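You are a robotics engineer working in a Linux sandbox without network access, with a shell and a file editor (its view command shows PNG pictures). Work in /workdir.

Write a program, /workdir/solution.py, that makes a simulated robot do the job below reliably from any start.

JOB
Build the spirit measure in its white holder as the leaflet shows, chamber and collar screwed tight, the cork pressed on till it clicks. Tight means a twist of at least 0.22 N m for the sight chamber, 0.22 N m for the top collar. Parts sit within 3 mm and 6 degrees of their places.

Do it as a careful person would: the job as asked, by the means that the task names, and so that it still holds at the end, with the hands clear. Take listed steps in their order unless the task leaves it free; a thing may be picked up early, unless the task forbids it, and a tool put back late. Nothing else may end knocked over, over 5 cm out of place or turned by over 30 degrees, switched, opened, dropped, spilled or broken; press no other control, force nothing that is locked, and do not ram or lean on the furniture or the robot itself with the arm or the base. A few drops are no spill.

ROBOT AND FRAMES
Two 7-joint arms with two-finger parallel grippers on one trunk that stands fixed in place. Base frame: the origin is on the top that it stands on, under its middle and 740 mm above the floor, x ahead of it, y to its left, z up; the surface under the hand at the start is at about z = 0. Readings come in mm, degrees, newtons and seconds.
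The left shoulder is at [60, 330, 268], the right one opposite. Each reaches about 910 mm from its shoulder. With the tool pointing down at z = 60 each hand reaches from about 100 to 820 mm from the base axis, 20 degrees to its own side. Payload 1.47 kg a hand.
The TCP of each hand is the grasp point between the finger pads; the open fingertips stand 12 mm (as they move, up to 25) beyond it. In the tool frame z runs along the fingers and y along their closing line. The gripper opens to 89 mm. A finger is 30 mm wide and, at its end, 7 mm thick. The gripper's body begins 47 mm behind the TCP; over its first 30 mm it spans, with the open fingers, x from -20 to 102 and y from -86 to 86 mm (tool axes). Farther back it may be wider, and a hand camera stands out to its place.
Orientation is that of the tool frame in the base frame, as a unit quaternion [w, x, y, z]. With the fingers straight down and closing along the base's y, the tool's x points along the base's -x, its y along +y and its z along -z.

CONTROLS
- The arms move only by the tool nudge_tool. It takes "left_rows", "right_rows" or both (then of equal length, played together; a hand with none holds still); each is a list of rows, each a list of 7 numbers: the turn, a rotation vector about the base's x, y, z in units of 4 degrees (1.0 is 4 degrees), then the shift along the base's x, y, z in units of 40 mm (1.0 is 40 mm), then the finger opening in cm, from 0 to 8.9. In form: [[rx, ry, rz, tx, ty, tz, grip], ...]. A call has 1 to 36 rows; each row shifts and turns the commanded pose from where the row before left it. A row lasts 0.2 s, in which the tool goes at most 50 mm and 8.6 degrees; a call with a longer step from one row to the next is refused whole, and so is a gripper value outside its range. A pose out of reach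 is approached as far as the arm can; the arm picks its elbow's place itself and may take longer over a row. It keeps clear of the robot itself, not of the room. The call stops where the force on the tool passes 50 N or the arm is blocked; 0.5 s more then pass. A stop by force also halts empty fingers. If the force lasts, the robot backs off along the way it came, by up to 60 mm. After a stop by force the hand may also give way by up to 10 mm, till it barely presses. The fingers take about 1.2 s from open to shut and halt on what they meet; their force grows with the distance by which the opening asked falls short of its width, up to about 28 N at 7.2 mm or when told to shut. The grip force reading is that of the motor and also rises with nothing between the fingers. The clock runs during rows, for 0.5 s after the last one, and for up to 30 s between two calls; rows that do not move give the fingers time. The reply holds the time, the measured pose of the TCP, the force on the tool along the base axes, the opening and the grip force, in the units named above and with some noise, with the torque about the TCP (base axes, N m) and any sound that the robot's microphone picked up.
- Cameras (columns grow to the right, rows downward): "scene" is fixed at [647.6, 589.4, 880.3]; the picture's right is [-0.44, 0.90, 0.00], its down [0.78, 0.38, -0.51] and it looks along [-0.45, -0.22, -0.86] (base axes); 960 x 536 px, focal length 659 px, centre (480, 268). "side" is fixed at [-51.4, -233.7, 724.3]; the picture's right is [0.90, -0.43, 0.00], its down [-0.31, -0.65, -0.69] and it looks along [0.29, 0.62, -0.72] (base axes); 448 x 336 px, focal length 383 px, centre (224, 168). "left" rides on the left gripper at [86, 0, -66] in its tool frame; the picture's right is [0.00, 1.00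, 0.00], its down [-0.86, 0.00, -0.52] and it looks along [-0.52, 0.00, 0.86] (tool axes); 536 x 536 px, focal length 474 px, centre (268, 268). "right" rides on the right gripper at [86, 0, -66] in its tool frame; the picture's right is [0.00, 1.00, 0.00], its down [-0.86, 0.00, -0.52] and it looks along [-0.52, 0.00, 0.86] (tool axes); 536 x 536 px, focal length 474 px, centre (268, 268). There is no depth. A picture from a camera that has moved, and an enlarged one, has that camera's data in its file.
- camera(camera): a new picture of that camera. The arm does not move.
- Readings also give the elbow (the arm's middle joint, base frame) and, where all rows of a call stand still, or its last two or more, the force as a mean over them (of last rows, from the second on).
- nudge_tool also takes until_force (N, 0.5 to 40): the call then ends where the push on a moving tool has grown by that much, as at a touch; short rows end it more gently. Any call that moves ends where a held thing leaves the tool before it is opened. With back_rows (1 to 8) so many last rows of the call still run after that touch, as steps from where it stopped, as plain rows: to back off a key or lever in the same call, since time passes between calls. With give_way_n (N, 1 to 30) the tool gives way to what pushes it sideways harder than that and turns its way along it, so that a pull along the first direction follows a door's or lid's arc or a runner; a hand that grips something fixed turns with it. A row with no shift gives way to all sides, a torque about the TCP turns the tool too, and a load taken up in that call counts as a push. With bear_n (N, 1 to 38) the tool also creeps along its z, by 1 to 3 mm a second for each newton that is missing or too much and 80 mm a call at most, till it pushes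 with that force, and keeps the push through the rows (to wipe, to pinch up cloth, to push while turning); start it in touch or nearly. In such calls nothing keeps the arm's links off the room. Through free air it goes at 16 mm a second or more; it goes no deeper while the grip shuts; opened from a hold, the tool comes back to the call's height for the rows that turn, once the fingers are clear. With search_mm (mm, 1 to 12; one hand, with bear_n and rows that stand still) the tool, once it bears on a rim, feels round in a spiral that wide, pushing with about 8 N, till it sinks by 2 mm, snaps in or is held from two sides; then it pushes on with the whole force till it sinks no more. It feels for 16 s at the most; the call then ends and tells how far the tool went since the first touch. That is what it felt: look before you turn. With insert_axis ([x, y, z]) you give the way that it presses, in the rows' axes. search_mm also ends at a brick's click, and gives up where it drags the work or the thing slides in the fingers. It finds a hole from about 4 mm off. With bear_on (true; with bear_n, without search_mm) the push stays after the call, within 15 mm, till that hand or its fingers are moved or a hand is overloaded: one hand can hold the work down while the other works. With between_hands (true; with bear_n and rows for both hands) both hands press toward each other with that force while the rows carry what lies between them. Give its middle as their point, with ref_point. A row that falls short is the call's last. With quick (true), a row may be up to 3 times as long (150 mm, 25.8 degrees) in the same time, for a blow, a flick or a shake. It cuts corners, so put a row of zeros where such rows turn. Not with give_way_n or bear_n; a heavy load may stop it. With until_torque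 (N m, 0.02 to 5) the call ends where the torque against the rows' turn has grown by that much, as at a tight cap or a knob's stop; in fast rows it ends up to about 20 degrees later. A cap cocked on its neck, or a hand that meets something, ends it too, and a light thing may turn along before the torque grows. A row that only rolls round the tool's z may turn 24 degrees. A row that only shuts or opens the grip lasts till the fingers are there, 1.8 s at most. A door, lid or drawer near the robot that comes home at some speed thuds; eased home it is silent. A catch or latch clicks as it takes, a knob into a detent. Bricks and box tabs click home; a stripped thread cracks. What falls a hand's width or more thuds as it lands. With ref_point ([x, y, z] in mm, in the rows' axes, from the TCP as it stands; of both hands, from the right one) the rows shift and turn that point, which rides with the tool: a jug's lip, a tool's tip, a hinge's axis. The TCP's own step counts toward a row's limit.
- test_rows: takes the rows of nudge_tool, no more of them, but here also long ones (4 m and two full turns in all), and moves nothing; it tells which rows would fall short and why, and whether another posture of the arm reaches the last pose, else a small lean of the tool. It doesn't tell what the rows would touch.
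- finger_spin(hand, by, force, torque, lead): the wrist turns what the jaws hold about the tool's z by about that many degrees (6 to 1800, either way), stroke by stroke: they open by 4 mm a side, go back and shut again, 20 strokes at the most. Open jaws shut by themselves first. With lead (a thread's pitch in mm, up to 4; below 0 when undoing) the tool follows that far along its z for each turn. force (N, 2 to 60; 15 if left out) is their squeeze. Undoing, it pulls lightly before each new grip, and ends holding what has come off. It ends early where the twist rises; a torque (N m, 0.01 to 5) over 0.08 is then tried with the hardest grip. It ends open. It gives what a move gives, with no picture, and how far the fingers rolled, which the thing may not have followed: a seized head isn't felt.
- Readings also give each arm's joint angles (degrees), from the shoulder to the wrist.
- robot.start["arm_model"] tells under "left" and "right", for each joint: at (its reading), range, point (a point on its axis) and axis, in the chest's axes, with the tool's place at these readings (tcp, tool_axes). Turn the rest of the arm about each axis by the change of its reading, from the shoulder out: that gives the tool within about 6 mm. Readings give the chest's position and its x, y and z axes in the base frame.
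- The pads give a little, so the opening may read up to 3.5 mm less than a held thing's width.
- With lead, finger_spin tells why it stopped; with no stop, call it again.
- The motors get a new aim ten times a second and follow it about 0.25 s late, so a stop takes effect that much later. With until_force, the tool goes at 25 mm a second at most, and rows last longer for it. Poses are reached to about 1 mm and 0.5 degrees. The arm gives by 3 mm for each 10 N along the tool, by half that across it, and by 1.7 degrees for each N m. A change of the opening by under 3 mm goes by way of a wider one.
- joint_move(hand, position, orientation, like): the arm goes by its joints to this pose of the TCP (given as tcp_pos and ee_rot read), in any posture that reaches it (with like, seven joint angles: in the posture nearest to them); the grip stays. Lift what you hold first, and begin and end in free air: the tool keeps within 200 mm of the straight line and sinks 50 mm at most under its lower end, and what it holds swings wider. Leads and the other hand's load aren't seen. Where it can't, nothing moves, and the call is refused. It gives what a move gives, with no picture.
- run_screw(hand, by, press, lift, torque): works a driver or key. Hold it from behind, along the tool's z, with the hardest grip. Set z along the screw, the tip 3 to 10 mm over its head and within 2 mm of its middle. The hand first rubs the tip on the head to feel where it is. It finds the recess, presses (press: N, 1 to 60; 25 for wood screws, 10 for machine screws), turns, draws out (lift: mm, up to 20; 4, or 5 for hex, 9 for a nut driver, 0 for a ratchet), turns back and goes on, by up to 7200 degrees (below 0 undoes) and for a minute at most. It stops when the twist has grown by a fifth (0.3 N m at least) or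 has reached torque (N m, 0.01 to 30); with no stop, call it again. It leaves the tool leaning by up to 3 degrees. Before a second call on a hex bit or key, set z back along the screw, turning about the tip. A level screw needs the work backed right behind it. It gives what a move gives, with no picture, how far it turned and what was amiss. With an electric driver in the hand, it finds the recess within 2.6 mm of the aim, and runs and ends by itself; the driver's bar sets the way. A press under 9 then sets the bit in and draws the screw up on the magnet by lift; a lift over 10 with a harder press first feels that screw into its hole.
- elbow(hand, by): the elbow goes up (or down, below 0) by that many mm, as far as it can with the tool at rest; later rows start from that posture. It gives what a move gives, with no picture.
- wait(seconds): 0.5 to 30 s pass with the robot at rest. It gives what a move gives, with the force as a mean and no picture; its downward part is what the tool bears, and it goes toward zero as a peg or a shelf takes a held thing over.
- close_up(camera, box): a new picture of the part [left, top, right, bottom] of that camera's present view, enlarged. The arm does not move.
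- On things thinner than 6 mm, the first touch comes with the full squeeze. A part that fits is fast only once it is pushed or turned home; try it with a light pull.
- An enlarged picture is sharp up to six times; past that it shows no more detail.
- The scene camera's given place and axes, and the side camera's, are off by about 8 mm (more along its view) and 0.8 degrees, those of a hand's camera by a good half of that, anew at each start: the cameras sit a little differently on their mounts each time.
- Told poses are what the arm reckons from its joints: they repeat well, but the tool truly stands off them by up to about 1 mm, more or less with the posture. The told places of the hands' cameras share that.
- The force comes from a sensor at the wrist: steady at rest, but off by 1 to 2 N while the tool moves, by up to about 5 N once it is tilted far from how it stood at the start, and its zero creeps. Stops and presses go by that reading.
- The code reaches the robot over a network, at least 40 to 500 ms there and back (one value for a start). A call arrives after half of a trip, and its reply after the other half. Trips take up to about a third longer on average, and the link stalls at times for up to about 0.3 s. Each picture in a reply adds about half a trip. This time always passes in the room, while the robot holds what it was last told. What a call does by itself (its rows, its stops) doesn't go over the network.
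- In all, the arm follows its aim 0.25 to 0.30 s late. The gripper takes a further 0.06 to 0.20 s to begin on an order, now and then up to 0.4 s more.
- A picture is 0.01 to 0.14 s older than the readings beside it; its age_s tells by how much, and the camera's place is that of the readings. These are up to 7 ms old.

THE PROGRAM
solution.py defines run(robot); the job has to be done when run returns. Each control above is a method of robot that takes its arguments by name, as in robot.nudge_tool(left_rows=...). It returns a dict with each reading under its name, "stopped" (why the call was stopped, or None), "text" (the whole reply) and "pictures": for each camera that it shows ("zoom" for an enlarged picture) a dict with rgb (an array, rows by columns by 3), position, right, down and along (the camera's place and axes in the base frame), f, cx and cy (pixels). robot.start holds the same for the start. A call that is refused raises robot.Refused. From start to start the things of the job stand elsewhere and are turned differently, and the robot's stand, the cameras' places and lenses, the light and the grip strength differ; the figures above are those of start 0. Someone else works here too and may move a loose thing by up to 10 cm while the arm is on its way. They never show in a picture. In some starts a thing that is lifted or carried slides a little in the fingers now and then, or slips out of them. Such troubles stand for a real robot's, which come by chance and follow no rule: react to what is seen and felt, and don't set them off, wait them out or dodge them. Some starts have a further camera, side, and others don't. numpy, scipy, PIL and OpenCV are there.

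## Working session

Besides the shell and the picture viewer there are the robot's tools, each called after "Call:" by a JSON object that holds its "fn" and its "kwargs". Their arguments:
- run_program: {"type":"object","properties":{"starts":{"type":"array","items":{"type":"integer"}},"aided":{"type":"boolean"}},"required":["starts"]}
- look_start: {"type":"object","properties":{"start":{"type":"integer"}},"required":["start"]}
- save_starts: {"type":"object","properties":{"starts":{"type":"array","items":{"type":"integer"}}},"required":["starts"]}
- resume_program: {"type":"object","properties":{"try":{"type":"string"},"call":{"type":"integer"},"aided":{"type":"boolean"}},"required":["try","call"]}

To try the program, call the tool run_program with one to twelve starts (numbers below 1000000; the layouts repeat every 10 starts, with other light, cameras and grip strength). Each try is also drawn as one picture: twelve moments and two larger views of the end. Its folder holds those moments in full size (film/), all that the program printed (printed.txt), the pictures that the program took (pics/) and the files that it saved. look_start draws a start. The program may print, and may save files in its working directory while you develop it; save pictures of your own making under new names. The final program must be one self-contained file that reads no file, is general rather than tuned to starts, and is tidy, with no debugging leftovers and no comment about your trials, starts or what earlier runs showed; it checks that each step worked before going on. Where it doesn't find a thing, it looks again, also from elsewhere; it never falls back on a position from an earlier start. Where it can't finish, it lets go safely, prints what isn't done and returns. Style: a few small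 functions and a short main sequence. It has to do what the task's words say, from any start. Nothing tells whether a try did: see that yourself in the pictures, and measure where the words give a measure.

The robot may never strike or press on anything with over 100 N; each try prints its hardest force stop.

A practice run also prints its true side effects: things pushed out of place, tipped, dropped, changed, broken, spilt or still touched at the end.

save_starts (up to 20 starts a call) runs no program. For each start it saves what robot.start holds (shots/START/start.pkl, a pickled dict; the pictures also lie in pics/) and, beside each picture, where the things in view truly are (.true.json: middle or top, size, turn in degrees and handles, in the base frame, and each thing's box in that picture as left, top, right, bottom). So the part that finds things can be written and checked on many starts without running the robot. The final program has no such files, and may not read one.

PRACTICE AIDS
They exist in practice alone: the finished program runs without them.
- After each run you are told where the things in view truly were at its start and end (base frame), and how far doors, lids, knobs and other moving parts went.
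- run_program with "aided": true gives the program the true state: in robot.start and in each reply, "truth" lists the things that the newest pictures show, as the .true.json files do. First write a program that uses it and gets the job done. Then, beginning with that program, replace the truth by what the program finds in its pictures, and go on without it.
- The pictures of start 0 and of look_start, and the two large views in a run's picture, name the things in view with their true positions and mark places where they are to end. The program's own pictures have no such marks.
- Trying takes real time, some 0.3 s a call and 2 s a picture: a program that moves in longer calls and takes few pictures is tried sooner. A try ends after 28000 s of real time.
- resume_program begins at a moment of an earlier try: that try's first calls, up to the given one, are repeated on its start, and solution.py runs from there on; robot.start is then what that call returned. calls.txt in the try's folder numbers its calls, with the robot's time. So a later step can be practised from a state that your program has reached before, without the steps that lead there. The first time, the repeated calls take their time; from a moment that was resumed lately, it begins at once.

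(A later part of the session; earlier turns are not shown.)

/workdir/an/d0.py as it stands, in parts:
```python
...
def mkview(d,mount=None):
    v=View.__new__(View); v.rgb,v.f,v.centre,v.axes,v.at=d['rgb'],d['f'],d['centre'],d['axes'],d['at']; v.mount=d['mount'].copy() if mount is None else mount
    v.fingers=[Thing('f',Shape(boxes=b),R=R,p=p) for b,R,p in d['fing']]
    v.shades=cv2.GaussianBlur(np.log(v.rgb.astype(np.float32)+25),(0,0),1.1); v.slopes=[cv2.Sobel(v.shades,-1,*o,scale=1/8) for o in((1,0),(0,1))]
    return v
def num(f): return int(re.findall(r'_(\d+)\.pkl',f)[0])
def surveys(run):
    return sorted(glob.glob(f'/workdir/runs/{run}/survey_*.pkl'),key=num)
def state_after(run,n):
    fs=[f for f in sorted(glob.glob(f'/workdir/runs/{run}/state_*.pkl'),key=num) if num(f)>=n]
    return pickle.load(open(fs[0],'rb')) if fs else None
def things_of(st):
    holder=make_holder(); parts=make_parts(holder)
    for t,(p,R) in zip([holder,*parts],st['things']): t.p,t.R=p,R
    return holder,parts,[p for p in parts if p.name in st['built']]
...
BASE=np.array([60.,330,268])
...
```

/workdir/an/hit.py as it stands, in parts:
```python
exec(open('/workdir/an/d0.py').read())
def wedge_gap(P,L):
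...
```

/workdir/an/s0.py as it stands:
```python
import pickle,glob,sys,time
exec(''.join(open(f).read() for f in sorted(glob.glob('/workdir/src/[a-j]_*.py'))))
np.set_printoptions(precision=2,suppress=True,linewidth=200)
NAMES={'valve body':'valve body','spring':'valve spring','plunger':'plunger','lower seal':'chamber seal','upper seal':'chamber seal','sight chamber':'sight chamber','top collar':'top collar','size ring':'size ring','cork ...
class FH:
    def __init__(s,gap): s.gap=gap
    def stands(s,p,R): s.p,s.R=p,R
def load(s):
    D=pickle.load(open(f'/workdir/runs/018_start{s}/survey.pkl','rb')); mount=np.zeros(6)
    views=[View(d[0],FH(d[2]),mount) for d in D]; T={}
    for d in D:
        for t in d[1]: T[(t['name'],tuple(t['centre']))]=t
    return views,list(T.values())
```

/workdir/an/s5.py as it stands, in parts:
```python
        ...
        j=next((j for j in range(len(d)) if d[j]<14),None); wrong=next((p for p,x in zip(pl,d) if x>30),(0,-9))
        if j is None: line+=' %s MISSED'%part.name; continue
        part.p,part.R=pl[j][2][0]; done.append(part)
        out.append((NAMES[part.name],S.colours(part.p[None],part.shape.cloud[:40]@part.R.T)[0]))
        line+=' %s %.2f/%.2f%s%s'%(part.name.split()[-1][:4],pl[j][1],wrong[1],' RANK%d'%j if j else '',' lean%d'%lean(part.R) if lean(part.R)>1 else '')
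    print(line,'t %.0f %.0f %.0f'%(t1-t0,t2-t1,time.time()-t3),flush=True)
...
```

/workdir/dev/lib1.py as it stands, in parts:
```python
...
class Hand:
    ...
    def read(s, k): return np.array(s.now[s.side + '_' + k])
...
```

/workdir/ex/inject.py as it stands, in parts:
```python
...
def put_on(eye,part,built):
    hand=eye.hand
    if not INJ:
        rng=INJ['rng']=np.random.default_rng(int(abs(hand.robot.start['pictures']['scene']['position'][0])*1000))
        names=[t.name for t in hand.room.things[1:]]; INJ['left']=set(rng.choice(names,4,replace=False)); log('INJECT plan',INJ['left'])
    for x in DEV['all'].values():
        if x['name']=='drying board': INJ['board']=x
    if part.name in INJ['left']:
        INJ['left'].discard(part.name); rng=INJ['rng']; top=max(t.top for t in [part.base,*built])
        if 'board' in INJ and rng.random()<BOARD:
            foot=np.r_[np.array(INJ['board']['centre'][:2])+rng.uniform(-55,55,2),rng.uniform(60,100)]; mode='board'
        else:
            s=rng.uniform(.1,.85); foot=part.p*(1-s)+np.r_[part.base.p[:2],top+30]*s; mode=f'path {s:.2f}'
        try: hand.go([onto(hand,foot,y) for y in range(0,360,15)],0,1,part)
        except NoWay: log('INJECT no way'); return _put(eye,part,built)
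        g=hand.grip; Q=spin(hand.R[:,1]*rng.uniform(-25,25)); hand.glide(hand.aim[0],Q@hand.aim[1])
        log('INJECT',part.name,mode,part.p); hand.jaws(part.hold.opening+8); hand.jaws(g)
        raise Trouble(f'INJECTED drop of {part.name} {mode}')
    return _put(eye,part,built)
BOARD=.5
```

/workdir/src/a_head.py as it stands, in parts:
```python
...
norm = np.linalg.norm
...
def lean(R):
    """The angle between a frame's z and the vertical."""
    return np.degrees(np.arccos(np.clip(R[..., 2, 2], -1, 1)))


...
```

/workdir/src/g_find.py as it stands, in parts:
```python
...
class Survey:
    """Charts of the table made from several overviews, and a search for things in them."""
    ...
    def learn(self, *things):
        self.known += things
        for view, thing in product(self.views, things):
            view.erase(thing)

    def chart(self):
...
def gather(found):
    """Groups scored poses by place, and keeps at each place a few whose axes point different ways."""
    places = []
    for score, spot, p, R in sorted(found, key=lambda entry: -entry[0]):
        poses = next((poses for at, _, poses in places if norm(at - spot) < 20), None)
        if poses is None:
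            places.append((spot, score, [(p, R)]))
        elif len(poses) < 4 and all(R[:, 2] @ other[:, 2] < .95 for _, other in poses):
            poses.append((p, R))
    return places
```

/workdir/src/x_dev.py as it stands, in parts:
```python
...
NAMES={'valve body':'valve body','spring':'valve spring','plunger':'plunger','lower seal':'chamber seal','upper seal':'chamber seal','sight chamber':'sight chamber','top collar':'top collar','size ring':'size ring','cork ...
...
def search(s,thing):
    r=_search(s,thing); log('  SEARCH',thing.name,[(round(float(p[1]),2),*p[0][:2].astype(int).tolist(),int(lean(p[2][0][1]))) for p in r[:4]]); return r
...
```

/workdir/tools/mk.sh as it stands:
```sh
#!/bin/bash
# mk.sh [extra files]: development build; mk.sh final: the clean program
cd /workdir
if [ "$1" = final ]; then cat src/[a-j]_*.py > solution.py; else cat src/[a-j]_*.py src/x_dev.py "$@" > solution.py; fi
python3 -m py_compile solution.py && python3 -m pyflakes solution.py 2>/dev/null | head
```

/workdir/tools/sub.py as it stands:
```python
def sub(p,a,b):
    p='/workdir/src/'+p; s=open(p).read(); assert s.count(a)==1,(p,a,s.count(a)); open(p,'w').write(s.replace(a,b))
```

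```bash
cd /workdir && export OMP_NUM_THREADS=1 && cat > an/reg.py <<'EOF'
exec(open('/workdir/an/d0.py').read())
runs=sorted(r.split('/')[-1] for p in sys.argv[2:] for r in glob.glob('/workdir/runs/'+p))[int(sys.argv[1])::2]
for run in runs:
    if not surveys(run): continue
    f=surveys(run)[0]; D=pickle.load(open(f,'rb')); st=state_after(run,num(f))
    if not st or st['things'][0][0] is None: continue
    holder,parts,built=things_of(st); V=[mkview(d,np.zeros(6)) for d in D['views']]; t0=time.time()
    sv=Survey([(v,v.shades) for v in V],BASE); pl=sv.search(holder); line=f'{run[-3:]} hold {pl[0][1]:.2f}/{pl[1][1]:.2f}'+(' WRONG' if norm(pl[0][0][:2]-holder.p[:2])>8 else '')
    for v in V: v.mount[:]=st['mount']
    sv.chart(); sv.learn(holder)
    for part in sorted(parts,key=lambda part:-abs(part.tint[1])-part.shape.size/1000):
        pl=sv.search(part); tr=[t for t in D['truth'] if t['name']==NAMES[part.name]]
        if not tr: line+=' notruth'; continue
        d=[min(norm(np.subtract(t['centre'][:2],p[0][:2])) for t in tr) for p in pl]
        j=next((j for j in range(len(d)) if d[j]<14),None); wrong=next((p for p,x in zip(pl,d) if x>30),(0,-9))
        if j is None: line+=' %s MISSED'%part.name; continue
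        part.p,part.R=pl[j][2][0]; sv.learn(part)
        line+=' %s %.2f/%.2f%s%s'%(part.name.split()[-1][:4],pl[j][1],wrong[1],' RANK%d'%j if j else '',' LEAN%d'%lean(part.R) if lean(part.R)>1 else '')+(' Z%d'%part.p[2] if part.p[2]!=(18 if 'seal' in part.name else 0) else '')
    print(line.replace('0.','.'),'%.0fs'%(time.time()-t0),flush=True)
EOF
(timeout 560 python3 an/reg.py 0 '036*' '038*' '044*' '045*' > /tmp/l0 2>&1 &  timeout 560 python3 an/reg.py 1 '036*' '038*' '044*' '045*' > /tmp/l1 2>&1; wait); cat /tmp/l0 /tmp/l1
```

```text
110 hold .35/.22 seal .58/.03 seal .54/.03 Z10 ring .37/.05 cork .43/.26 plun .42/.31 body .38/.23 coll .47/.21 cham .38/.19 spri .35/.25 34s
116 hold .38/.21 seal .54/.05 seal .54/.05 ring .52/.08 cork .41/.25 plun .47/.34 body .34/.24 coll .49/.20 cham .41/.20 spri .27/.22 Z6 33s
118 hold .38/.24 seal .57/.04 seal .56/.04 ring .35/.07 LEAN19 Z7 cork .42/.25 plun .48/.26 body .36/.22 coll .45/.21 cham .34/.20 spri .34/.20 29s
118 hold .37/.23 seal .57/.03 seal .56/.03 Z10 ring .38/.07 LEAN19 Z7 cork .41/.25 plun .48/.26 body .36/.22 coll .45/.21 cham .34/.21 spri .33/.20 31s
121 hold .43/.26 seal .55/.01 seal .55/.01 ring .43/.04 cork .39/.26 plun .48/.27 body .34/.24 coll .50/.19 cham .39/.20 spri .33/.24 31s
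123 hold .35/.23 seal .55/.07 seal .53/.07 ring .24/.05 cork .41/.25 plun .31/.27 body .35/.23 coll .47/.18 cham .38/.19 spri .34/.24 40s
124 hold .40/.26 seal .59/.06 seal .55/.06 ring .39/.08 LEAN19 Z7 cork .41/.27 plun .48/.30 body .37/.26 coll .49/.15 cham .43/.19 spri .36/.21 36s
126 hold .39/.24 seal .56/.05 seal .55/.05 LEAN19 Z16 ring .28/.09 LEAN19 Z7 cork .43/.25 plun .50/.33 body .34/.23 coll .50/.20 cham .40/.20 spri .26/.21 Z6 35s
128 hold .43/.28 seal .56/.03 seal .56/.03 ring .34/.05 cork .44/.26 plun .48/.31 body .33/.22 coll .44/.22 cham .34/.21 spri .36/.20 34s
130 hold .29/.20 WRONG seal .59/.06 seal .50/.04 ring .36/.07 LEAN19 Z7 cork .43/.26 plun .44/.30 body .35/.23 coll .50/.22 cham .37/.19 spri .34/.21 35s
132 hold .32/.20 seal .57/.03 seal .57/.03 ring .49/.06 cork .43/.28 plun .46/.28 body .35/.25 coll .44/.21 cham .39/.19 spri .33/.22 32s
134 hold .38/.25 seal .58/.05 seal .55/.05 Z10 ring .34/.06 LEAN19 Z7 cork .41/.28 plun .48/.28 body .37/.26 coll .49/.19 cham .41/.19 spri .35/.21 32s
112 hold .31/.20 WRONG seal .56/.04 seal .56/.04 ring .30/.07 cork .42/.25 plun .48/.28 body .36/.24 coll .41/.22 cham .40/.20 spri .32/.22 32s
117 hold .36/.25 seal .57/.03 Z10 seal .57/.04 ring .36/.07 LEAN19 Z7 cork .41/.26 plun .51/.30 body .35/.23 coll .53/.22 cham .38/.18 spri .31/.21 LEAN90 Z7 33s
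119 hold .37/.24 seal .57/.04 seal .57/.04 ring .37/.02 cork .43/.27 plun .34/.25 body .39/.26 coll .50/.20 cham .39/.21 spri .34/.21 29s
120 hold .32/.20 seal .57/.05 seal .52/.05 ring .38/.06 cork .43/.27 plun .47/.29 body .37/.23 coll .51/.20 cham .38/.19 spri .36/.21 34s
122 hold .32/.22 seal .56/.04 seal .56/.02 ring .34/.04 cork .41/.26 plun .44/.28 body .38/.25 coll .41/.16 cham .37/.19 spri .33/.22 33s
t30 hold .27/.19 seal .57/.02 seal .50/.02 ring .41/.06 cork .43/.25 plun .41/.29 body .37/.23 coll .52/.21 cham .39/.19 spri .33/.24 36s
125 hold .42/.30 seal .52/.05 seal .52/.04 ring .30/.09 LEAN19 Z7 cork .41/.28 plun .50/.27 body .36/.24 coll .46/.20 cham .39/.21 spri .33/.24 31s
127 hold .39/.23 seal .59/.05 seal .54/.05 ring .33/.10 LEAN19 Z7 cork .41/.27 plun .46/.30 body .36/.23 coll .53/.21 cham .37/.19 spri .27/.22 LEAN90 Z7 34s
129 hold .32/.23 WRONG seal .55/.05 seal .54/.03 Z10 ring .31/.03 LEAN19 Z7 cork .44/.25 plun .35/.26 body .39/.26 coll .47/.20 cham .41/.22 spri .32/.21 35s
131 hold .35/.24 seal .56/.03 Z10 seal .55/.04 ring .29/.04 LEAN19 Z7 cork .39/.27 plun .50/.27 body .36/.24 coll .52/.21 cham .41/.19 spri .30/.21 35s
133 hold .38/.23 seal .57/.06 seal .56/.04 ring .40/.06 LEAN19 Z7 cork .40/.26 plun .38/.27 body .34/.24 coll .49/.17 cham .40/.19 spri .34/.23 40s
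135 hold .35/.24 WRONG seal .59/.08 seal .57/.06 ring .33/.09 LEAN19 Z7 cork .40/.25 plun .52/.28 body .37/.25 coll .47/.19 cham .41/.22 spri .31/.24 28s
```

```bash
cd /workdir && export OMP_NUM_THREADS=1 && grep -a "SEARCH holder\|FIT find_holder" runs/045_start13[05]/log.txt runs/044_start129/log.txt | cut -c1-200; grep -a "SEARCH size ring" runs/044*/log.txt | cut -c1-120 | head; cat > /tmp/e.py <<'EOF'
exec(open('/workdir/tools/sub.py').read())
sub('g_find.py','''    """Groups scored poses by place, and keeps at each place a few whose axes point different ways."""''','''    """Groups scored poses by place, and keeps at each place a few that differ in their axis or their height."""''')
sub('g_find.py','''        elif len(poses) < 4 and all(R[:, 2] @ other[:, 2] < .95 for _, other in poses):''','''        elif len(poses) < 5 and all(R[:, 2] @ Q[:, 2] < .95 or abs(p[2] - q[2]) > 5 for q, Q in poses):''')
EOF
python3 /tmp/e.py
```

```text
runs/045_start130/log.txt:  SEARCH holder [(0.29, 294, 356, 0), (0.2, 42, 344, 0), (0.19, 42, 324, 0), (0.19, 296, 376, 0)]
runs/045_start130/log.txt:  FIT find_holder[0.68,0.64,0.68,0.64] holder v1 m=0.68 p=[304.2 350.    0. ] d=[10.2 -6.   0. ] lean=0.0 yaw=-0 
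runs/045_start135/log.txt:  SEARCH holder [(0.34, 262, 554, 0), (0.23, 260, 574, 0), (0.23, 262, 534, 0), (0.2, 54, 332, 0)]
runs/045_start135/log.txt:  FIT find_holder[0.64,0.68,0.68,0.64] holder v1 m=0.68 p=[255.3 550.2   0. ] d=[-6.7 -3.8  0. ] lean=0.0 yaw=0 
runs/044_start129/log.txt:  SEARCH holder [(0.32, 312, 394, 0), (0.23, 310, 420, 0), (0.23, 312, 374, 0), (0.2, 52, 328, 0)]
runs/044_start129/log.txt:  FIT find_holder[0.7,0.66,0.7,0.66] holder v1 m=0.70 p=[305.1 399.6   0. ] d=[-6.9  5.6  0. ] lean=0.0 yaw=-0 
runs/044_start124/log.txt:  SEARCH size ring [(0.39, 422, 280, 19), (0.08, 248, 122, 19), (0.05, 438, 292, 0), (0.03, 43
runs/044_start124/log.txt:  SEARCH size ring [(0.34, 424, 284, 19), (0.12, 164, 526, 19), (0.1, 424, 264, 0), (0.03, 248
runs/044_start125/log.txt:  SEARCH size ring [(0.3, 54, 774, 19), (0.12, 56, 794, 0), (0.09, 18, 546, 19), (0.02, 342, 4
runs/044_start126/log.txt:  SEARCH size ring [(0.29, 178, 388, 19), (0.09, 406, 394, 19), (0.07, 174, 368, 19), (0.05, 3
runs/044_start127/log.txt:  SEARCH size ring [(0.33, 382, 254, 19), (0.1, 416, 334, 19), (0.07, 380, 234, 19), (0.03, 43
runs/044_start127/log.txt:  SEARCH size ring [(0.32, 380, 254, 19), (0.23, 246, 190, 0), (0.18, 260, 208, 0), (0.13, 416
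runs/044_start127/log.txt:  SEARCH size ring [(0.4, 382, 244, 19), (0.09, 416, 334, 19), (0.03, 430, 424, 0), (0.02, 382
runs/044_start128/log.txt:  SEARCH size ring [(0.34, 440, 436, 0), (0.05, 248, 318, 0), (0.03, 424, 448, 19), (-0.03, 43
runs/044_start129/log.txt:  SEARCH size ring [(0.31, 318, 200, 19), (0.14, 334, 212, 0), (0.03, 432, 412, 0), (-0.03, 33
```

```bash
cd /workdir && sed -i 's/rng.random()<BOARD/rng.random()<P_BOARD/; s/^BOARD=.5/P_BOARD=.5/' ex/inject.py && tools/mk.sh final && awk 'length>120{print FILENAME": "FNR}' solution.py; tools/mk.sh ex/inject.py && tail -2 solution.py
```

```text
    return _put(eye,part,built)
P_BOARD=.5
```

Call:
{"fn": "run_program", "kwargs": {"starts": [130,131,132,133,134,135], "aided": true}}

```text
start 130: the program ran to its end; ended at 1337 s after 727 calls; force stops 0; side effects: none; picture: runs/046_start130/film.png
truly, at the start (base frame, mm): valve body middle [121.0, 202.0, 30.0], turned -70.0 degrees; valve spring middle [196.0, 595.0, 13.0], turned -118.0 degrees; plunger middle [147.0, 558.0, 25.0], turned 119.0 degrees; chamber seal middle [318.0, 580.0, 21.0], turned -3.0 degrees; chamber seal middle [314.0, 500.0, 21.0], turned -3.0 degrees; size ring middle [389.0, 370.0, 6.0], turned -146.0 degrees; sight chamber middle [221.0, 296.0, 34.0], turned -58.0 degrees; top collar middle [97.0, 79.0, 27.0], turned 56.0 degrees; bottle cork middle [216.0, 356.0, 13.0], turned -73.0 degrees; linen organiser middle [152.0, 860.0, 18.0], turned -180.0 degrees; shaker mat middle [255.0, -15.0, 3.0], turned -90.0 degrees; small shaker middle [250.0, -203.0, 68.0], turned -90.0 degrees; measure leaflet middle [611.0, 313.0, 133.0], turned -89.0 degrees; shaker leaflet middle [559.0,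 -230.0, 133.0], turned -90.0 degrees; divider middle [380.0, 695.0, 34.0], turned 180.0 degrees; divider rest middle [380.0, 695.0, 10.0], turned 180.0 degrees
truly, at the end (base frame, mm): valve body middle [312.0, 350.0, 36.0], turned -89.0 degrees; valve spring middle [305.0, 350.0, 65.0], turned -13.0 degrees; plunger middle [306.0, 349.0, 83.0], turned -126.0 degrees; chamber seal middle [305.0, 350.0, 49.0], turned 18.0 degrees; chamber seal middle [305.0, 349.0, 105.0], turned -18.0 degrees; size ring middle [305.0, 350.0, 134.0], turned -161.0 degrees; sight chamber middle [305.0, 350.0, 86.0], turned 120.0 degrees; top collar middle [305.0, 350.0, 135.0], turned 103.0 degrees; bottle cork middle [305.0, 350.0, 153.0], turned -148.0 degrees; drying board middle [357.0, 539.0, 16.0], turned -94.0 degrees; measure leaflet middle [611.0, 313.0, 133.0], turned -89.0 degrees; grip block middle [335.0, -430.0, 61.0], turned -90.0 degrees; mixing ball middle [335.0, -508.0, 26.0], turned 0.0 degrees; shaker tray middle [285.0, -430.0, 7.0], turned -90.0 degrees; divider middle [380.0, 695.0, 34.0], turned 180.0 degrees; neck seal middle [335.0, -352.0, 9.0], turned 0.0 degrees
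Setback: INJECTED drop of spring board
Setback: INJECTED drop of plunger path 0.20
Setback: INJECTED drop of lower seal path 0.61
Setback: the lower seal is not seen in the fingers
Setback: INJECTED drop of sight chamber path 0.12
t=1336 real=1509 calls=727

start 131: the program ran to its end; ended at 1247 s after 714 calls; force stops 0; side effects: none; picture: runs/046_start131/film.png
truly, at the start (base frame, mm): valve body middle [99.0, 578.0, 30.0], turned -36.0 degrees; valve spring middle [357.0, 609.0, 13.0], turned -84.0 degrees; plunger middle [362.0, 548.0, 25.0], turned 141.0 degrees; chamber seal middle [214.0, 677.0, 21.0], turned 0.0 degrees; chamber seal middle [214.0, 597.0, 21.0], turned 0.0 degrees; size ring middle [192.0, 466.0, 6.0], turned 9.0 degrees; sight chamber middle [308.0, 305.0, 34.0], turned -45.0 degrees; top collar middle [228.0, 280.0, 27.0], turned 27.0 degrees; bottle cork middle [336.0, 214.0, 13.0], turned -36.0 degrees; shaker mat middle [255.0, 85.0, 3.0], turned -90.0 degrees; small shaker middle [250.0, -103.0, 68.0], turned -90.0 degrees; shaker leaflet middle [559.0, -130.0, 133.0], turned -90.0 degrees; drying board middle [254.0, 637.0, 16.0], turned -90.0 degrees; linen organiser middle [152.0, 960.0, 18.0], turned -180.0 degrees; divider middle [380.0, 795.0, 34.0], turned 180.0 degrees
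truly, at the end (base frame, mm): valve body middle [311.0, 450.0, 36.0], turned -89.0 degrees; plunger middle [305.0, 452.0, 83.0], turned 129.0 degrees; chamber seal middle [305.0, 449.0, 105.0], turned 79.0 degrees; chamber seal middle [305.0, 451.0, 49.0], turned 177.0 degrees; size ring middle [306.0, 450.0, 134.0], turned 53.0 degrees; sight chamber middle [305.0, 450.0, 86.0], turned -28.0 degrees; top collar middle [305.0, 450.0, 135.0], turned -17.0 degrees; bottle cork middle [305.0, 450.0, 153.0], turned 89.0 degrees; measure leaflet middle [522.0, 441.0, 133.0], turned -94.0 degrees; drying board middle [254.0, 637.0, 16.0], turned -90.0 degrees; grip block middle [335.0, -330.0, 61.0], turned -90.0 degrees; mixing ball middle [335.0, -408.0, 26.0], turned 0.0 degrees; divider middle [380.0, 795.0, 34.0], turned 180.0 degrees; shaker tray middle [285.0, -330.0, 7.0], turned -90.0 degrees; divider rest middle [380.0, 795.0, 10.0], turned 180.0 degrees
Setback: INJECTED drop of lower seal path 0.54
Setback: INJECTED drop of upper seal path 0.35
Setback: INJECTED drop of top collar path 0.51
Setback: the top collar is no longer where it was
Setback: INJECTED drop of cork path 0.83
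t=1247 real=1260 calls=714

start 132: the program ran to its end; ended at 1637 s after 735 calls; force stops 0; side effects: none; picture: runs/046_start132/film.png
truly, at the start (base frame, mm): valve body middle [369.0, 421.0, 30.0], turned 53.0 degrees; valve spring middle [417.0, 565.0, 13.0], turned 12.0 degrees; plunger middle [209.0, 464.0, 25.0], turned 100.0 degrees; chamber seal middle [235.0, 632.0, 21.0], turned -1.0 degrees; chamber seal middle [234.0, 552.0, 21.0], turned -1.0 degrees; size ring middle [151.0, 455.0, 6.0], turned 135.0 degrees; sight chamber middle [395.0, 173.0, 34.0], turned 94.0 degrees; top collar middle [252.0, 317.0, 27.0], turned 144.0 degrees; bottle cork middle [232.0, 257.0, 13.0], turned -166.0 degrees; shaker mat middle [255.0, 35.0, 3.0], turned -90.0 degrees; small shaker middle [250.0, -153.0, 68.0], turned -90.0 degrees; shaker leaflet middle [559.0, -180.0, 133.0], turned -90.0 degrees; linen organiser middle [152.0, 910.0, 18.0], turned -180.0 degrees; drying board middle [274.0, 591.0, 16.0], turned -91.0 degrees; measure leaflet middle [572.0, 340.0, 133.0], turned -87.0 degrees; divider middle [380.0, 745.0, 34.0], turned 180.0 degrees
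truly, at the end (base frame, mm): valve body middle [312.0, 400.0, 36.0], turned -89.0 degrees; valve spring middle [305.0, 400.0, 65.0], turned 152.0 degrees; chamber seal middle [305.0, 400.0, 49.0], turned -114.0 degrees; chamber seal middle [305.0, 400.0, 105.0], turned -44.0 degrees; size ring middle [306.0, 400.0, 134.0], turned 90.0 degrees; sight chamber middle [305.0, 400.0, 86.0], turned -94.0 degrees; top collar middle [305.0, 400.0, 135.0], turned -77.0 degrees; bottle cork middle [305.0, 400.0, 153.0], turned 131.0 degrees; measure leaflet middle [572.0, 340.0, 133.0], turned -87.0 degrees; drying board middle [273.0, 593.0, 16.0], turned -91.0 degrees; grip block middle [335.0, -380.0, 61.0], turned -90.0 degrees; mixing ball middle [335.0, -458.0, 26.0], turned 0.0 degrees; shaker tray middle [285.0, -380.0, 7.0], turned -90.0 degrees; divider middle [380.0, 745.0, 34.0], turned 180.0 degrees; neck seal middle [335.0, -302.0, 9.0], turned 0.0 degrees
Setback: INJECTED drop of valve body path 0.20
Setback: the valve body is no longer where it was
Setback: INJECTED drop of spring board
Setback: INJECTED drop of plunger board
Setback: INJECTED drop of lower seal board
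Setback: something is in the way of the fingers at the lower seal
t=1636 real=1776 calls=735

start 133: the program ran to its end; ended at 2156 s after 856 calls; force stops 0; side effects: none; picture: runs/046_start133/film.png
truly, at the start (base frame, mm): valve body middle [371.0, 240.0, 30.0], turned -103.0 degrees; valve spring middle [232.0, 281.0, 13.0], turned 61.0 degrees; plunger middle [366.0, 477.0, 25.0], turned 156.0 degrees; chamber seal middle [222.0, 433.0, 21.0], turned 1.0 degrees; chamber seal middle [224.0, 353.0, 21.0], turned 1.0 degrees; size ring middle [159.0, 109.0, 6.0], turned -174.0 degrees; sight chamber middle [176.0, -11.0, 34.0], turned -133.0 degrees; top collar middle [37.0, 179.0, 27.0], turned -21.0 degrees; bottle cork middle [223.0, 229.0, 13.0], turned -46.0 degrees; measure leaflet middle [578.0, 154.0, 133.0], turned -96.0 degrees; linen organiser middle [152.0, 710.0, 18.0], turned -180.0 degrees; divider middle [380.0, 545.0, 34.0], turned 180.0 degrees; divider rest middle [380.0, 545.0, 10.0], turned 180.0 degrees; shaker mat middle [255.0, -165.0, 3.0], turned -90.0 degrees; drying board middle [263.0, 393.0, 16.0], turned -89.0 degrees; straw cup middle [513.0, 550.0, 35.0], turned 0.0 degrees
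truly, at the end (base frame, mm): valve body middle [198.0, 232.0, 29.0], turned -53.0 degrees; valve spring middle [232.0, 281.0, 13.0], turned 61.0 degrees; plunger middle [366.0, 477.0, 25.0], turned 156.0 degrees; chamber seal middle [222.0, 433.0, 21.0], turned 1.0 degrees; chamber seal middle [224.0, 353.0, 21.0], turned 1.0 degrees; size ring middle [159.0, 109.0, 6.0], turned -174.0 degrees; sight chamber middle [176.0, -11.0, 34.0], turned -133.0 degrees; top collar middle [37.0, 179.0, 27.0], turned -21.0 degrees; bottle cork middle [182.0, 253.0, 13.0], turned -46.0 degrees; measure leaflet middle [578.0, 154.0, 133.0], turned -96.0 degrees; grip block middle [335.0, -580.0, 61.0], turned -90.0 degrees; drying board middle [263.0, 393.0, 16.0], turned -89.0 degrees; neck seal middle [335.0, -502.0, 9.0], turned 0.0 degrees; small shaker middle [250.0, -353.0, 68.0], turned -90.0 degrees; mixing ball middle [335.0, -658.0, 26.0], turned 0.0 degrees; shaker tray middle [285.0, -580.0, 7.0], turned -90.0 degrees
Setback: INJECTED drop of valve body path 0.78
Setback: the valve body was not found
Setback: the valve body was not found
Setback: the valve body was not found
Setback: the valve body was not found
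Setback: the valve body was not found
Setback: the valve body was not found
Not done: valve body, spring, plunger, lower seal, sight chamber, upper seal, top collar, size ring, cork
t=2156 real=2602 calls=856

start 134: the program ran to its end; ended at 1341 s after 635 calls; force stops 0; side effects: none; picture: runs/046_start134/film.png
truly, at the start (base frame, mm): valve body middle [94.0, 223.0, 30.0], turned 82.0 degrees; valve spring middle [225.0, 561.0, 13.0], turned -162.0 degrees; plunger middle [364.0, 549.0, 25.0], turned -43.0 degrees; chamber seal middle [306.0, 497.0, 21.0], turned 8.0 degrees; chamber seal middle [318.0, 418.0, 21.0], turned 8.0 degrees; size ring middle [425.0, 280.0, 6.0], turned 66.0 degrees; sight chamber middle [368.0, 191.0, 34.0], turned 141.0 degrees; top collar middle [249.0, 122.0, 27.0], turned 150.0 degrees; bottle cork middle [208.0, 301.0, 13.0], turned -6.0 degrees; divider middle [380.0, 645.0, 34.0], turned 180.0 degrees; drying board middle [352.0, 463.0, 16.0], turned -82.0 degrees; divider rest middle [380.0, 645.0, 10.0], turned 180.0 degrees; straw cup middle [513.0, 650.0, 35.0], turned 0.0 degrees; shaker mat middle [255.0, -65.0, 3.0], turned -90.0 degrees; measure leaflet middle [593.0, 321.0, 133.0], turned -91.0 degrees; shaker leaflet middle [559.0, -280.0, 133.0], turned -90.0 degrees
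truly, at the end (base frame, mm): valve body middle [312.0, 300.0, 36.0], turned -89.0 degrees; valve spring middle [306.0, 300.0, 65.0], turned 161.0 degrees; plunger middle [306.0, 299.0, 83.0], turned 103.0 degrees; chamber seal middle [305.0, 300.0, 105.0], turned -75.0 degrees; chamber seal middle [306.0, 300.0, 49.0], turned -47.0 degrees; size ring middle [305.0, 300.0, 134.0], turned 52.0 degrees; sight chamber middle [305.0, 300.0, 86.0], turned 74.0 degrees; top collar middle [305.0, 300.0, 135.0], turned -162.0 degrees; bottle cork middle [305.0, 300.0, 153.0], turned 54.0 degrees; measure leaflet middle [593.0, 321.0, 133.0], turned -91.0 degrees; drying board middle [352.0, 463.0, 16.0], turned -82.0 degrees; grip block middle [335.0, -480.0, 61.0], turned -90.0 degrees; mixing ball middle [335.0, -558.0, 26.0], turned 0.0 degrees; shaker tray middle [285.0, -480.0, 7.0], turned -90.0 degrees; neck seal middle [335.0, -402.0, 9.0], turned 0.0 degrees; divider middle [380.0, 645.0, 34.0], turned 180.0 degrees
Setback: INJECTED drop of valve body path 0.61
Setback: INJECTED drop of spring board
Setback: INJECTED drop of plunger board
Setback: INJECTED drop of upper seal path 0.27
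Setback: the upper seal is not seen in the fingers
t=1340 real=1531 calls=635

start 135: the program ran to its end; ended at 1619 s after 801 calls; force stops 0; side effects: none; picture: runs/046_start135/film.png
truly, at the start (base frame, mm): valve body middle [137.0, 519.0, 30.0], turned -98.0 degrees; valve spring middle [363.0, 798.0, 13.0], turned 42.0 degrees; plunger middle [356.0, 554.0, 25.0], turned -173.0 degrees; chamber seal middle [182.0, 737.0, 21.0], turned 1.0 degrees; chamber seal middle [183.0, 658.0, 21.0], turned 1.0 degrees; size ring middle [55.0, 780.0, 6.0], turned 16.0 degrees; sight chamber middle [341.0, 468.0, 34.0], turned -158.0 degrees; top collar middle [17.0, 547.0, 27.0], turned -166.0 degrees; bottle cork middle [344.0, 303.0, 13.0], turned -99.0 degrees; shaker leaflet middle [509.0, -30.0, 133.0], turned -90.0 degrees; drying board middle [222.0, 698.0, 16.0], turned -89.0 degrees; small shaker middle [200.0, -3.0, 68.0], turned -90.0 degrees; neck seal middle [285.0, -152.0, 9.0], turned 0.0 degrees; grip block middle [285.0, -230.0, 61.0], turned -90.0 degrees; divider middle [330.0, 895.0, 34.0], turned 180.0 degrees; divider rest middle [330.0, 895.0, 10.0], turned 180.0 degrees
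truly, at the end (base frame, mm): valve body middle [262.0, 550.0, 36.0], turned -89.0 degrees; valve spring middle [255.0, 550.0, 65.0], turned 72.0 degrees; plunger middle [254.0, 550.0, 83.0], turned -79.0 degrees; chamber seal middle [255.0, 550.0, 49.0], turned -56.0 degrees; chamber seal middle [255.0, 550.0, 105.0], turned -54.0 degrees; size ring middle [256.0, 550.0, 134.0], turned -101.0 degrees; sight chamber middle [255.0, 550.0, 86.0], turned 136.0 degrees; top collar middle [255.0, 550.0, 135.0], turned 105.0 degrees; bottle cork middle [255.0, 550.0, 153.0], turned 81.0 degrees; drying board middle [222.0, 698.0, 16.0], turned -89.0 degrees; measure leaflet middle [510.0, 439.0, 133.0], turned -84.0 degrees; divider middle [330.0, 895.0, 34.0], turned 180.0 degrees; mixing ball middle [285.0, -308.0, 26.0], turned 0.0 degrees; divider rest middle [330.0, 895.0, 10.0], turned 180.0 degrees; grip block middle [285.0, -230.0, 61.0], turned -90.0 degrees
Setback: INJECTED drop of valve body path 0.66
Setback: INJECTED drop of plunger board
Setback: INJECTED drop of lower seal path 0.59
Setback: INJECTED drop of top collar board
Setback: the top collar was not found
Setback: the size ring is no longer where it was
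t=1619 real=1695 calls=801
```

```bash
cd /workdir && export OMP_NUM_THREADS=1 && grep -aE "INJECT|^LOCATE|SEARCH valve body|FIT inspect.*valve body|^REVIEW|FIT seen" runs/046_start133/log.txt | sed -E 's/\[[0-9.,]{30,}\]/[..]/' | cut -c1-190 | head -40; python3 an/lost.py '046*' | cut -c1-120; python3 an/hit.py '046*'
```

```text
LOCATE holder call 3 t=6 real=3
  SEARCH valve body [(0.35, 366, 242, 0), (0.25, 178, -12, 0), (0.23, 344, 244, 0), (0.22, 342, 362, 0)]
  FIT inspect[..] valve body v15 m=0.63 p=[364.7 241.2  -0.3] d=[-1.3 -0.8 -0.3] lean=0.2 yaw=-13 ERR=[ 0.  -0.2 -0.4] tilt=0
INJECT plan {np.str_('valve body'), np.str_('cork'), np.str_('size ring'), np.str_('top collar')}
INJECT valve body path 0.78 [308.5 204.   58. ]
  TROUBLE in add: INJECTED drop of valve body path 0.78
LOCATE holder call 112 t=248 real=351
REVIEW valve body call 142 t=286 real=379
  FIT seen_on_measure[..] valve body v25 m=0.19 p=[305.  197.8  15.1] d=[-0.  -2.4  9.1] lean=0.2 yaw=0 ERR=[113.4 -34.1  16.1] tilt=134
  SEARCH valve body [(0.44, 202, 228, 0), (0.4, 206, 254, 0), (0.37, 182, 226, 0), (0.36, 166, 246, 0)]
  FIT inspect[..] valve body v47 m=0.19 p=[176.5 237.7  37.6] d=[-25.5   9.7  37.6] lean=110.8 yaw=86 ERR=[ 4.3 -1.4 -6.5] tilt=134
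  FIT inspect[..] valve body v49 m=0.20 p=[200.9 274.4   7.4] d=[-5.1 20.4  7.4] lean=78.2 yaw=-67 ERR=[ 13.4  13.6 -21.8] tilt=134
  FIT inspect[..] valve body v51 m=0.23 p=[194.8 243.6  32.2] d=[12.8 17.6 32.2] lean=103.9 yaw=-30 ERR=[-19.3 -11.7  -8.5] tilt=134
  FIT inspect[..] valve body v53 m=0.26 p=[172.6 234.8  33.2] d=[-29.4   6.8  33.2] lean=124.1 yaw=86 ERR=[ -3.2  -3.7 -15.9] tilt=134
  FIT inspect[..] valve body v55 m=0.25 p=[202.9 278.   48.6] d=[-3.1 24.  48.6] lean=126.9 yaw=28 ERR=[ 9.3 24.5 -1.9] tilt=134
  FIT inspect[..] valve body v57 m=0.18 p=[179.3 273.3  27.3] d=[13.3 27.3 27.3] lean=103.2 yaw=-2 ERR=[-18.9  12.5 -12.1] tilt=134
  FIT inspect[..] valve body v59 m=0.20 p=[340.3 259.1  22.9] d=[-1.7 21.1 16.9] lean=78.7 yaw=180 ERR=[135.7  -2.3  -0.4] tilt=134
  FIT inspect[..] valve body v61 m=0.16 p=[207.7 273.   23.5] d=[23.7 13.  23.5] lean=99.1 yaw=-46 ERR=[-10.4  19.5 -14.1] tilt=134
LOCATE holder call 233 t=576 real=825
REVIEW valve body call 256 t=605 real=851
  FIT seen_on_measure[..] valve body v65 m=0.19 p=[303.5 200.1  11.6] d=[-1.6  0.   5.6] lean=6.1 yaw=-2 ERR=[112.  -35.3  12.4] tilt=134
  SEARCH valve body [(0.26, 630, 494, 0), (0.23, 188, 382, 0), (0.23, 178, -8, 0), (0.21, 480, -20, 103)]
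  FIT inspect[..] valve body v83 m=0.16 p=[629.7 493.8   1.3] d=[-0.3 -0.2  1.3] lean=2.9 yaw=-91 ERR=[431.9 256.9   2.6] tilt=134
  FIT inspect[..] valve body v85 m=0.21 p=[191.5 370.8   3. ] d=[  3.5 -11.2 -15. ] lean=3.6 yaw=1 ERR=[  1.7 139.5   3.6] tilt=134
  FIT inspect[..] valve body v87 m=0.26 p=[179.1  -9.1   4.6] d=[ 1.1 -1.1  4.6] lean=5.0 yaw=-76 ERR=[ -19.5 -248.8    5.3] tilt=134
  FIT inspect[..] valve body v89 m=0.15 p=[626.9 492.6  -0.9] d=[-3.1 -1.4 -0.9] lean=3.1 yaw=-89 ERR=[427.4 254.8   0.1] tilt=134
  FIT inspect[..] valve body v91 m=0.20 p=[188.5 381.9  16.5] d=[ 0.5 -0.1 -1.5] lean=2.9 yaw=1 ERR=[ -1.5 150.   17.1] tilt=134
  FIT inspect[..] valve body v93 m=0.36 p=[505.5 -11.9  29.7] d=[25.5 35.7  1.6] lean=100.1 yaw=72 ERR=[ 279.5 -236.7   -9.4] tilt=134
  FIT inspect[..] valve body v95 m=0.15 p=[609.  493.6   2.4] d=[3.  1.6 2.4] lean=3.0 yaw=-89 ERR=[409.7 256.    3.5] tilt=134
  FIT inspect[..] valve body v97 m=0.15 p=[185.  356.    7.7] d=[-5.   0.  -2.3] lean=3.6 yaw=-179 ERR=[-17.5 123.8   9.1] tilt=134
LOCATE holder call 349 t=830 real=1079
REVIEW valve body call 378 t=870 real=1105
  FIT seen_on_measure[..] valve body v99 m=0.22 p=[302.8 196.6  19.8] d=[-2.2 -3.6 13.8] lean=2.5 yaw=-1 ERR=[112.4 -34.9  20.6] tilt=134
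  SEARCH valve body [(0.45, 202, 232, 0), (0.4, 204, 252, 0), (0.37, 166, 248, 0), (0.35, 182, 228, 0)]
  FIT inspect[..] valve body v121 m=0.23 p=[179.5 231.3  29.8] d=[-22.5  -0.7  29.8] lean=101.6 yaw=94 ERR=[ 8.9 13.  -0.2] tilt=134
  FIT inspect[..] valve body v123 m=0.20 p=[205.  275.4  29.2] d=[ 1.  23.4 29.2] lean=106.7 yaw=-31 ERR=[ 6.4 12.9 -3.3] tilt=134
  FIT inspect[..] valve body v125 m=0.17 p=[186.9 262.8  26.9] d=[20.9 14.8 26.9] lean=97.7 yaw=-4 ERR=[-11.9   1.2 -10.3] tilt=134
  FIT inspect[..] valve body v127 m=0.28 p=[174.7 231.9  36.5] d=[-27.3  -0.1  36.5] lean=130.5 yaw=34 ERR=[ 2.8 -4.  -8.2] tilt=134
  FIT inspect[..] valve body v129 m=0.25 p=[201.4 272.9  -4.4] d=[-2.6 20.9 -4.4] lean=47.7 yaw=-64 ERR=[ 10.7  15.4 -17.9] tilt=134
  FIT inspect[..] valve body v131 m=0.18 p=[178.1 264.4  24.9] d=[-3.9 36.4 24.9] lean=100.3 yaw=12 ERR=[-15.3   3.8 -14.1] tilt=134
046_start130 survey_157.pkl spring [321. 585.  30.] 82 [18.0, 42.0] rel holder [ 17. 235.]
046_start130 survey_286.pkl plunger [ 89. 593.   9.] 90 [-4.0, 22.0] rel holder [-215.  243.]
046_start130 survey_391.pkl lower seal [316. 446.   3.] 0 [0.0, 6.0] rel holder [12. 96.]
046_start130 survey_554.pkl sight chamber [226. 132.  19.] 90 [-7.0, 45.0] rel holder [ -78. -218.]
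046_start131 survey_196.pkl lower seal [267. 517.   6.] 171 [-1.0, 13.0] rel holder [-38.  67.]
046_start131 survey_336.pkl upper seal [252. 603.  13.] 0 [10.0, 16.0] rel holder [-53. 153.]
046_start131 survey_413.pkl top collar [216. 441.  16.] 111 [-16.0, 48.0] rel holder [-89.  -9.]
046_start131 survey_679.pkl cork [314. 323.  13.] 0 [0.0, 26.0] rel holder [   9. -127.]
046_start132 survey_130.pkl valve body [345. 302.  16.] 104 [-34.0, 67.0] rel holder [ 40. -98.]
046_start132 survey_304.pkl spring [225. 550.  30.] 81 [19.0, 42.0] rel holder [-80. 150.]
046_start132 survey_410.pkl plunger [258. 577.  35.] 0 [10.0, 60.0] rel holder [-47. 177.]
046_start132 survey_491.pkl lower seal [250. 594.  13.] 0 [10.0, 16.0] rel holder [-55. 194.]
046_start133 survey_142.pkl valve body [198. 232.  29.] 134 [-25.0, 82.0] rel holder [-107.   32.]
046_start134 survey_136.pkl valve body [220. 257.  30.] 0 [0.0, 60.0] rel holder [-85. -43.]
046_start134 survey_228.pkl spring [367. 467.  23.] 0 [10.0, 36.0] rel holder [ 62. 167.]
046_start134 survey_308.pkl plunger [378. 373.  10.] 103 [-6.0, 26.0] rel holder [73. 73.]
046_start134 survey_464.pkl upper seal [318. 442.  19.] 19 [7.0, 31.0] rel holder [ 13. 142.]
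046_start135 survey_131.pkl valve body [155. 572.  25.] 76 [-9.0, 59.0] rel holder [-100.   22.]
046_start135 survey_264.pkl plunger [245. 703.  19.] 90 [6.0, 32.0] rel holder [-10. 153.]
046_start135 survey_380.pkl lower seal [228. 624.  13.] 0 [10.0, 16.0] rel holder [-27.  74.]
046_start135 survey_556.pkl top collar [187. 758.  42.] 21 [7.0, 77.0] rel holder [-68. 208.]
046_start130 least 56
046_start131 least 42
046_start132 least 51
046_start133 least 34
046_start134 least 81
046_start135 least 55
```

View /tmp/a.png

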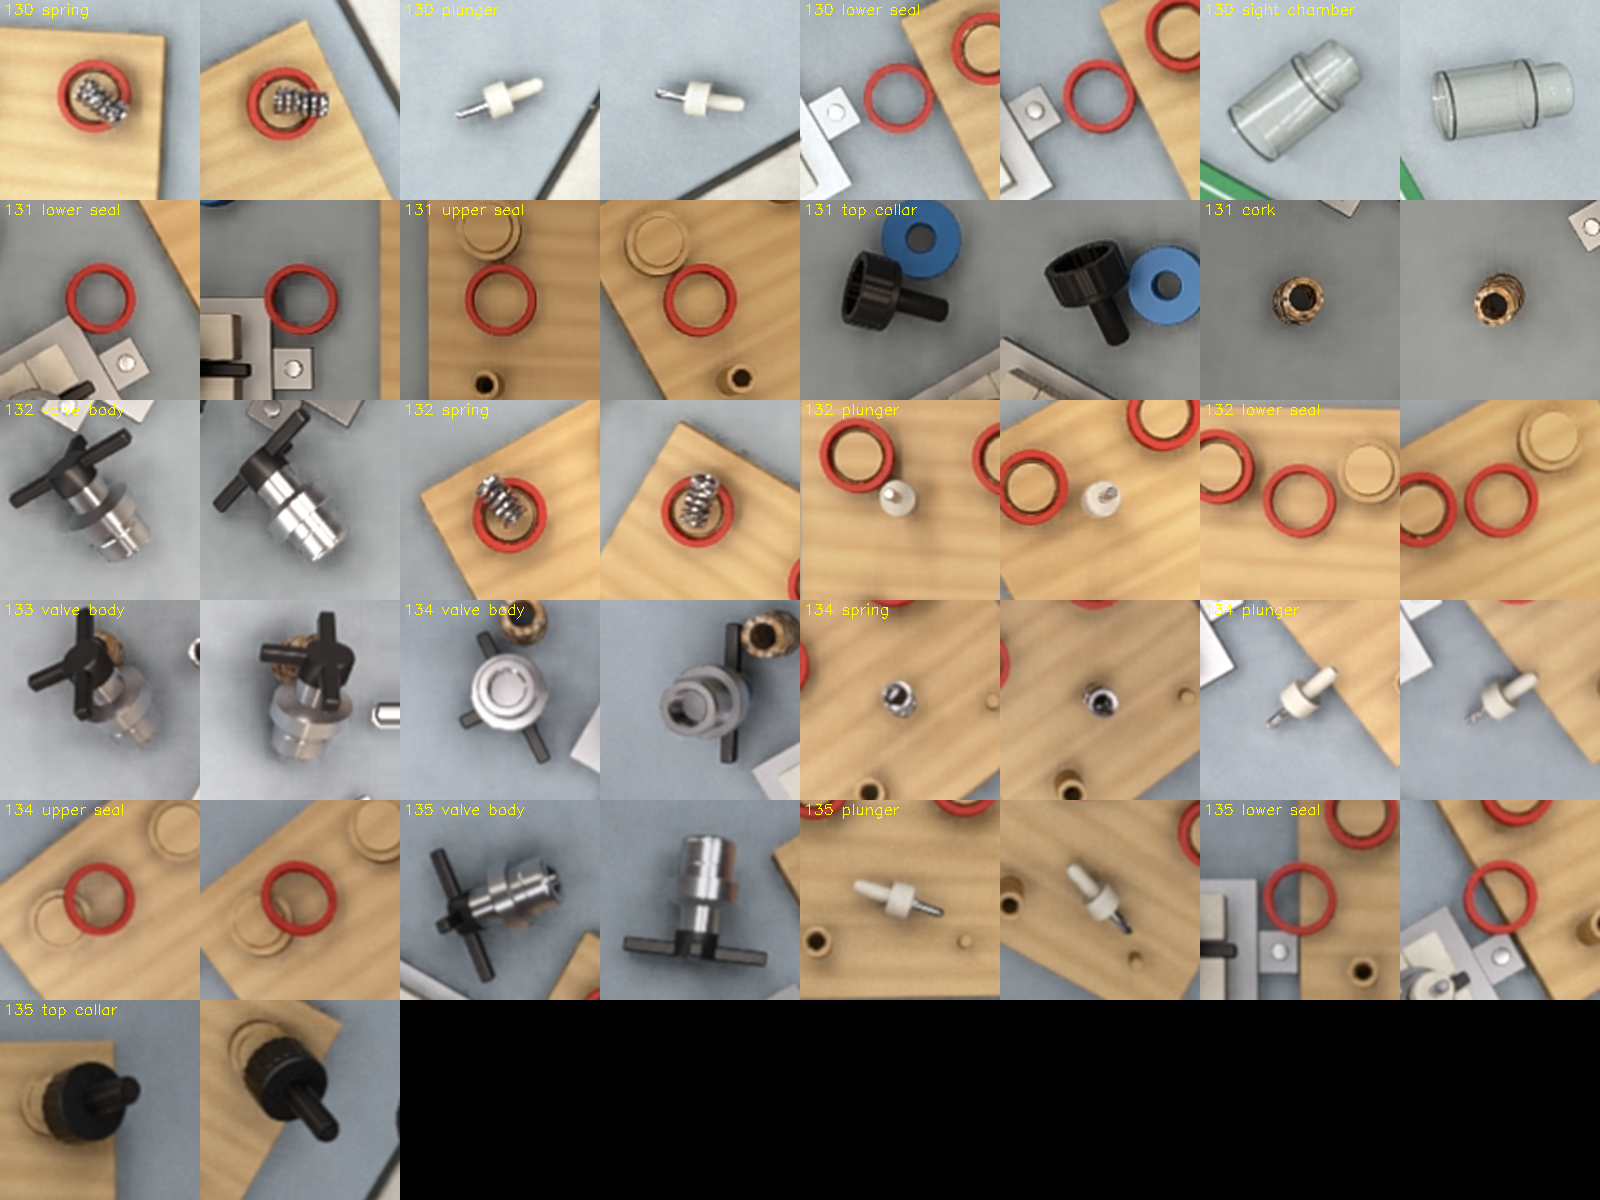

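```bash
cd /workdir && export OMP_NUM_THREADS=1 && grep -an "close\|FIT inspect.*valve body\|SEARCH valve" runs/046_start133/log.txt | sed -n '17,70p' | cut -c1-70 | grep -a -B3 -A3 "valve body v4[79]"; ls runs/046_start133/pics | grep zoom.png | tr '\n' ' ' | cut -c1-900; sed -n '200,215p' runs/046_start133/calls.txt | cut -c1-120
```

```text
042_zoom.png 045_zoom.png 049_zoom.png 051_zoom.png 055_zoom.png 059_zoom.png 063_zoom.png 065_zoom.png 069_zoom.png 071_zoom.png 074_zoom.png 076_zoom.png 080_zoom.png 082_zoom.png 085_zoom.png 087_zoom.png 091_zoom.png 097_zoom.png 103_zoom.png 109_zoom.png 112_zoom.png 115_zoom.png 121_zoom.png 128_zoom.png 136_zoom.png 171_zoom.png 175_zoom.png 178_zoom.png 183_zoom.png 185_zoom.png 188_zoom.png 190_zoom.png 192_zoom.png 194_zoom.png 196_zoom.png 198_zoom.png 202_zoom.png 205_zoom.png 207_zoom.png 209_zoom.png 212_zoom.png 214_zoom.png 217_zoom.png 219_zoom.png 221_zoom.png 224_zoom.png 227_zoom.png 229_zoom.png 231_zoom.png 234_zoom.png 236_zoom.png 238_zoom.png 240_zoom.png 243_zoom.png 245_zoom.png 248_zoom.png 250_zoom.png 253_zoom.png 256_zoom.png 258_zoom.png 261_zoom.png 264_zoom.png 266_zoom.png 268_zoom.png 270_zoom.png 299_zoom.png 302_zoom.png 304_zoom.png 307_zoom.png 310
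200 412.7 s close_up
201 415.2 s joint_move
202 415.4 s close_up
203 426.7 s joint_move
204 426.8 s close_up
205 429.3 s joint_move
206 429.4 s close_up
207 441.9 s joint_move
208 442.1 s close_up
209 444.6 s joint_move
210 444.7 s close_up
211 476.1 s joint_move
212 476.2 s close_up
213 478.7 s joint_move
214 478.8 s close_up
215 510.3 s joint_move
```

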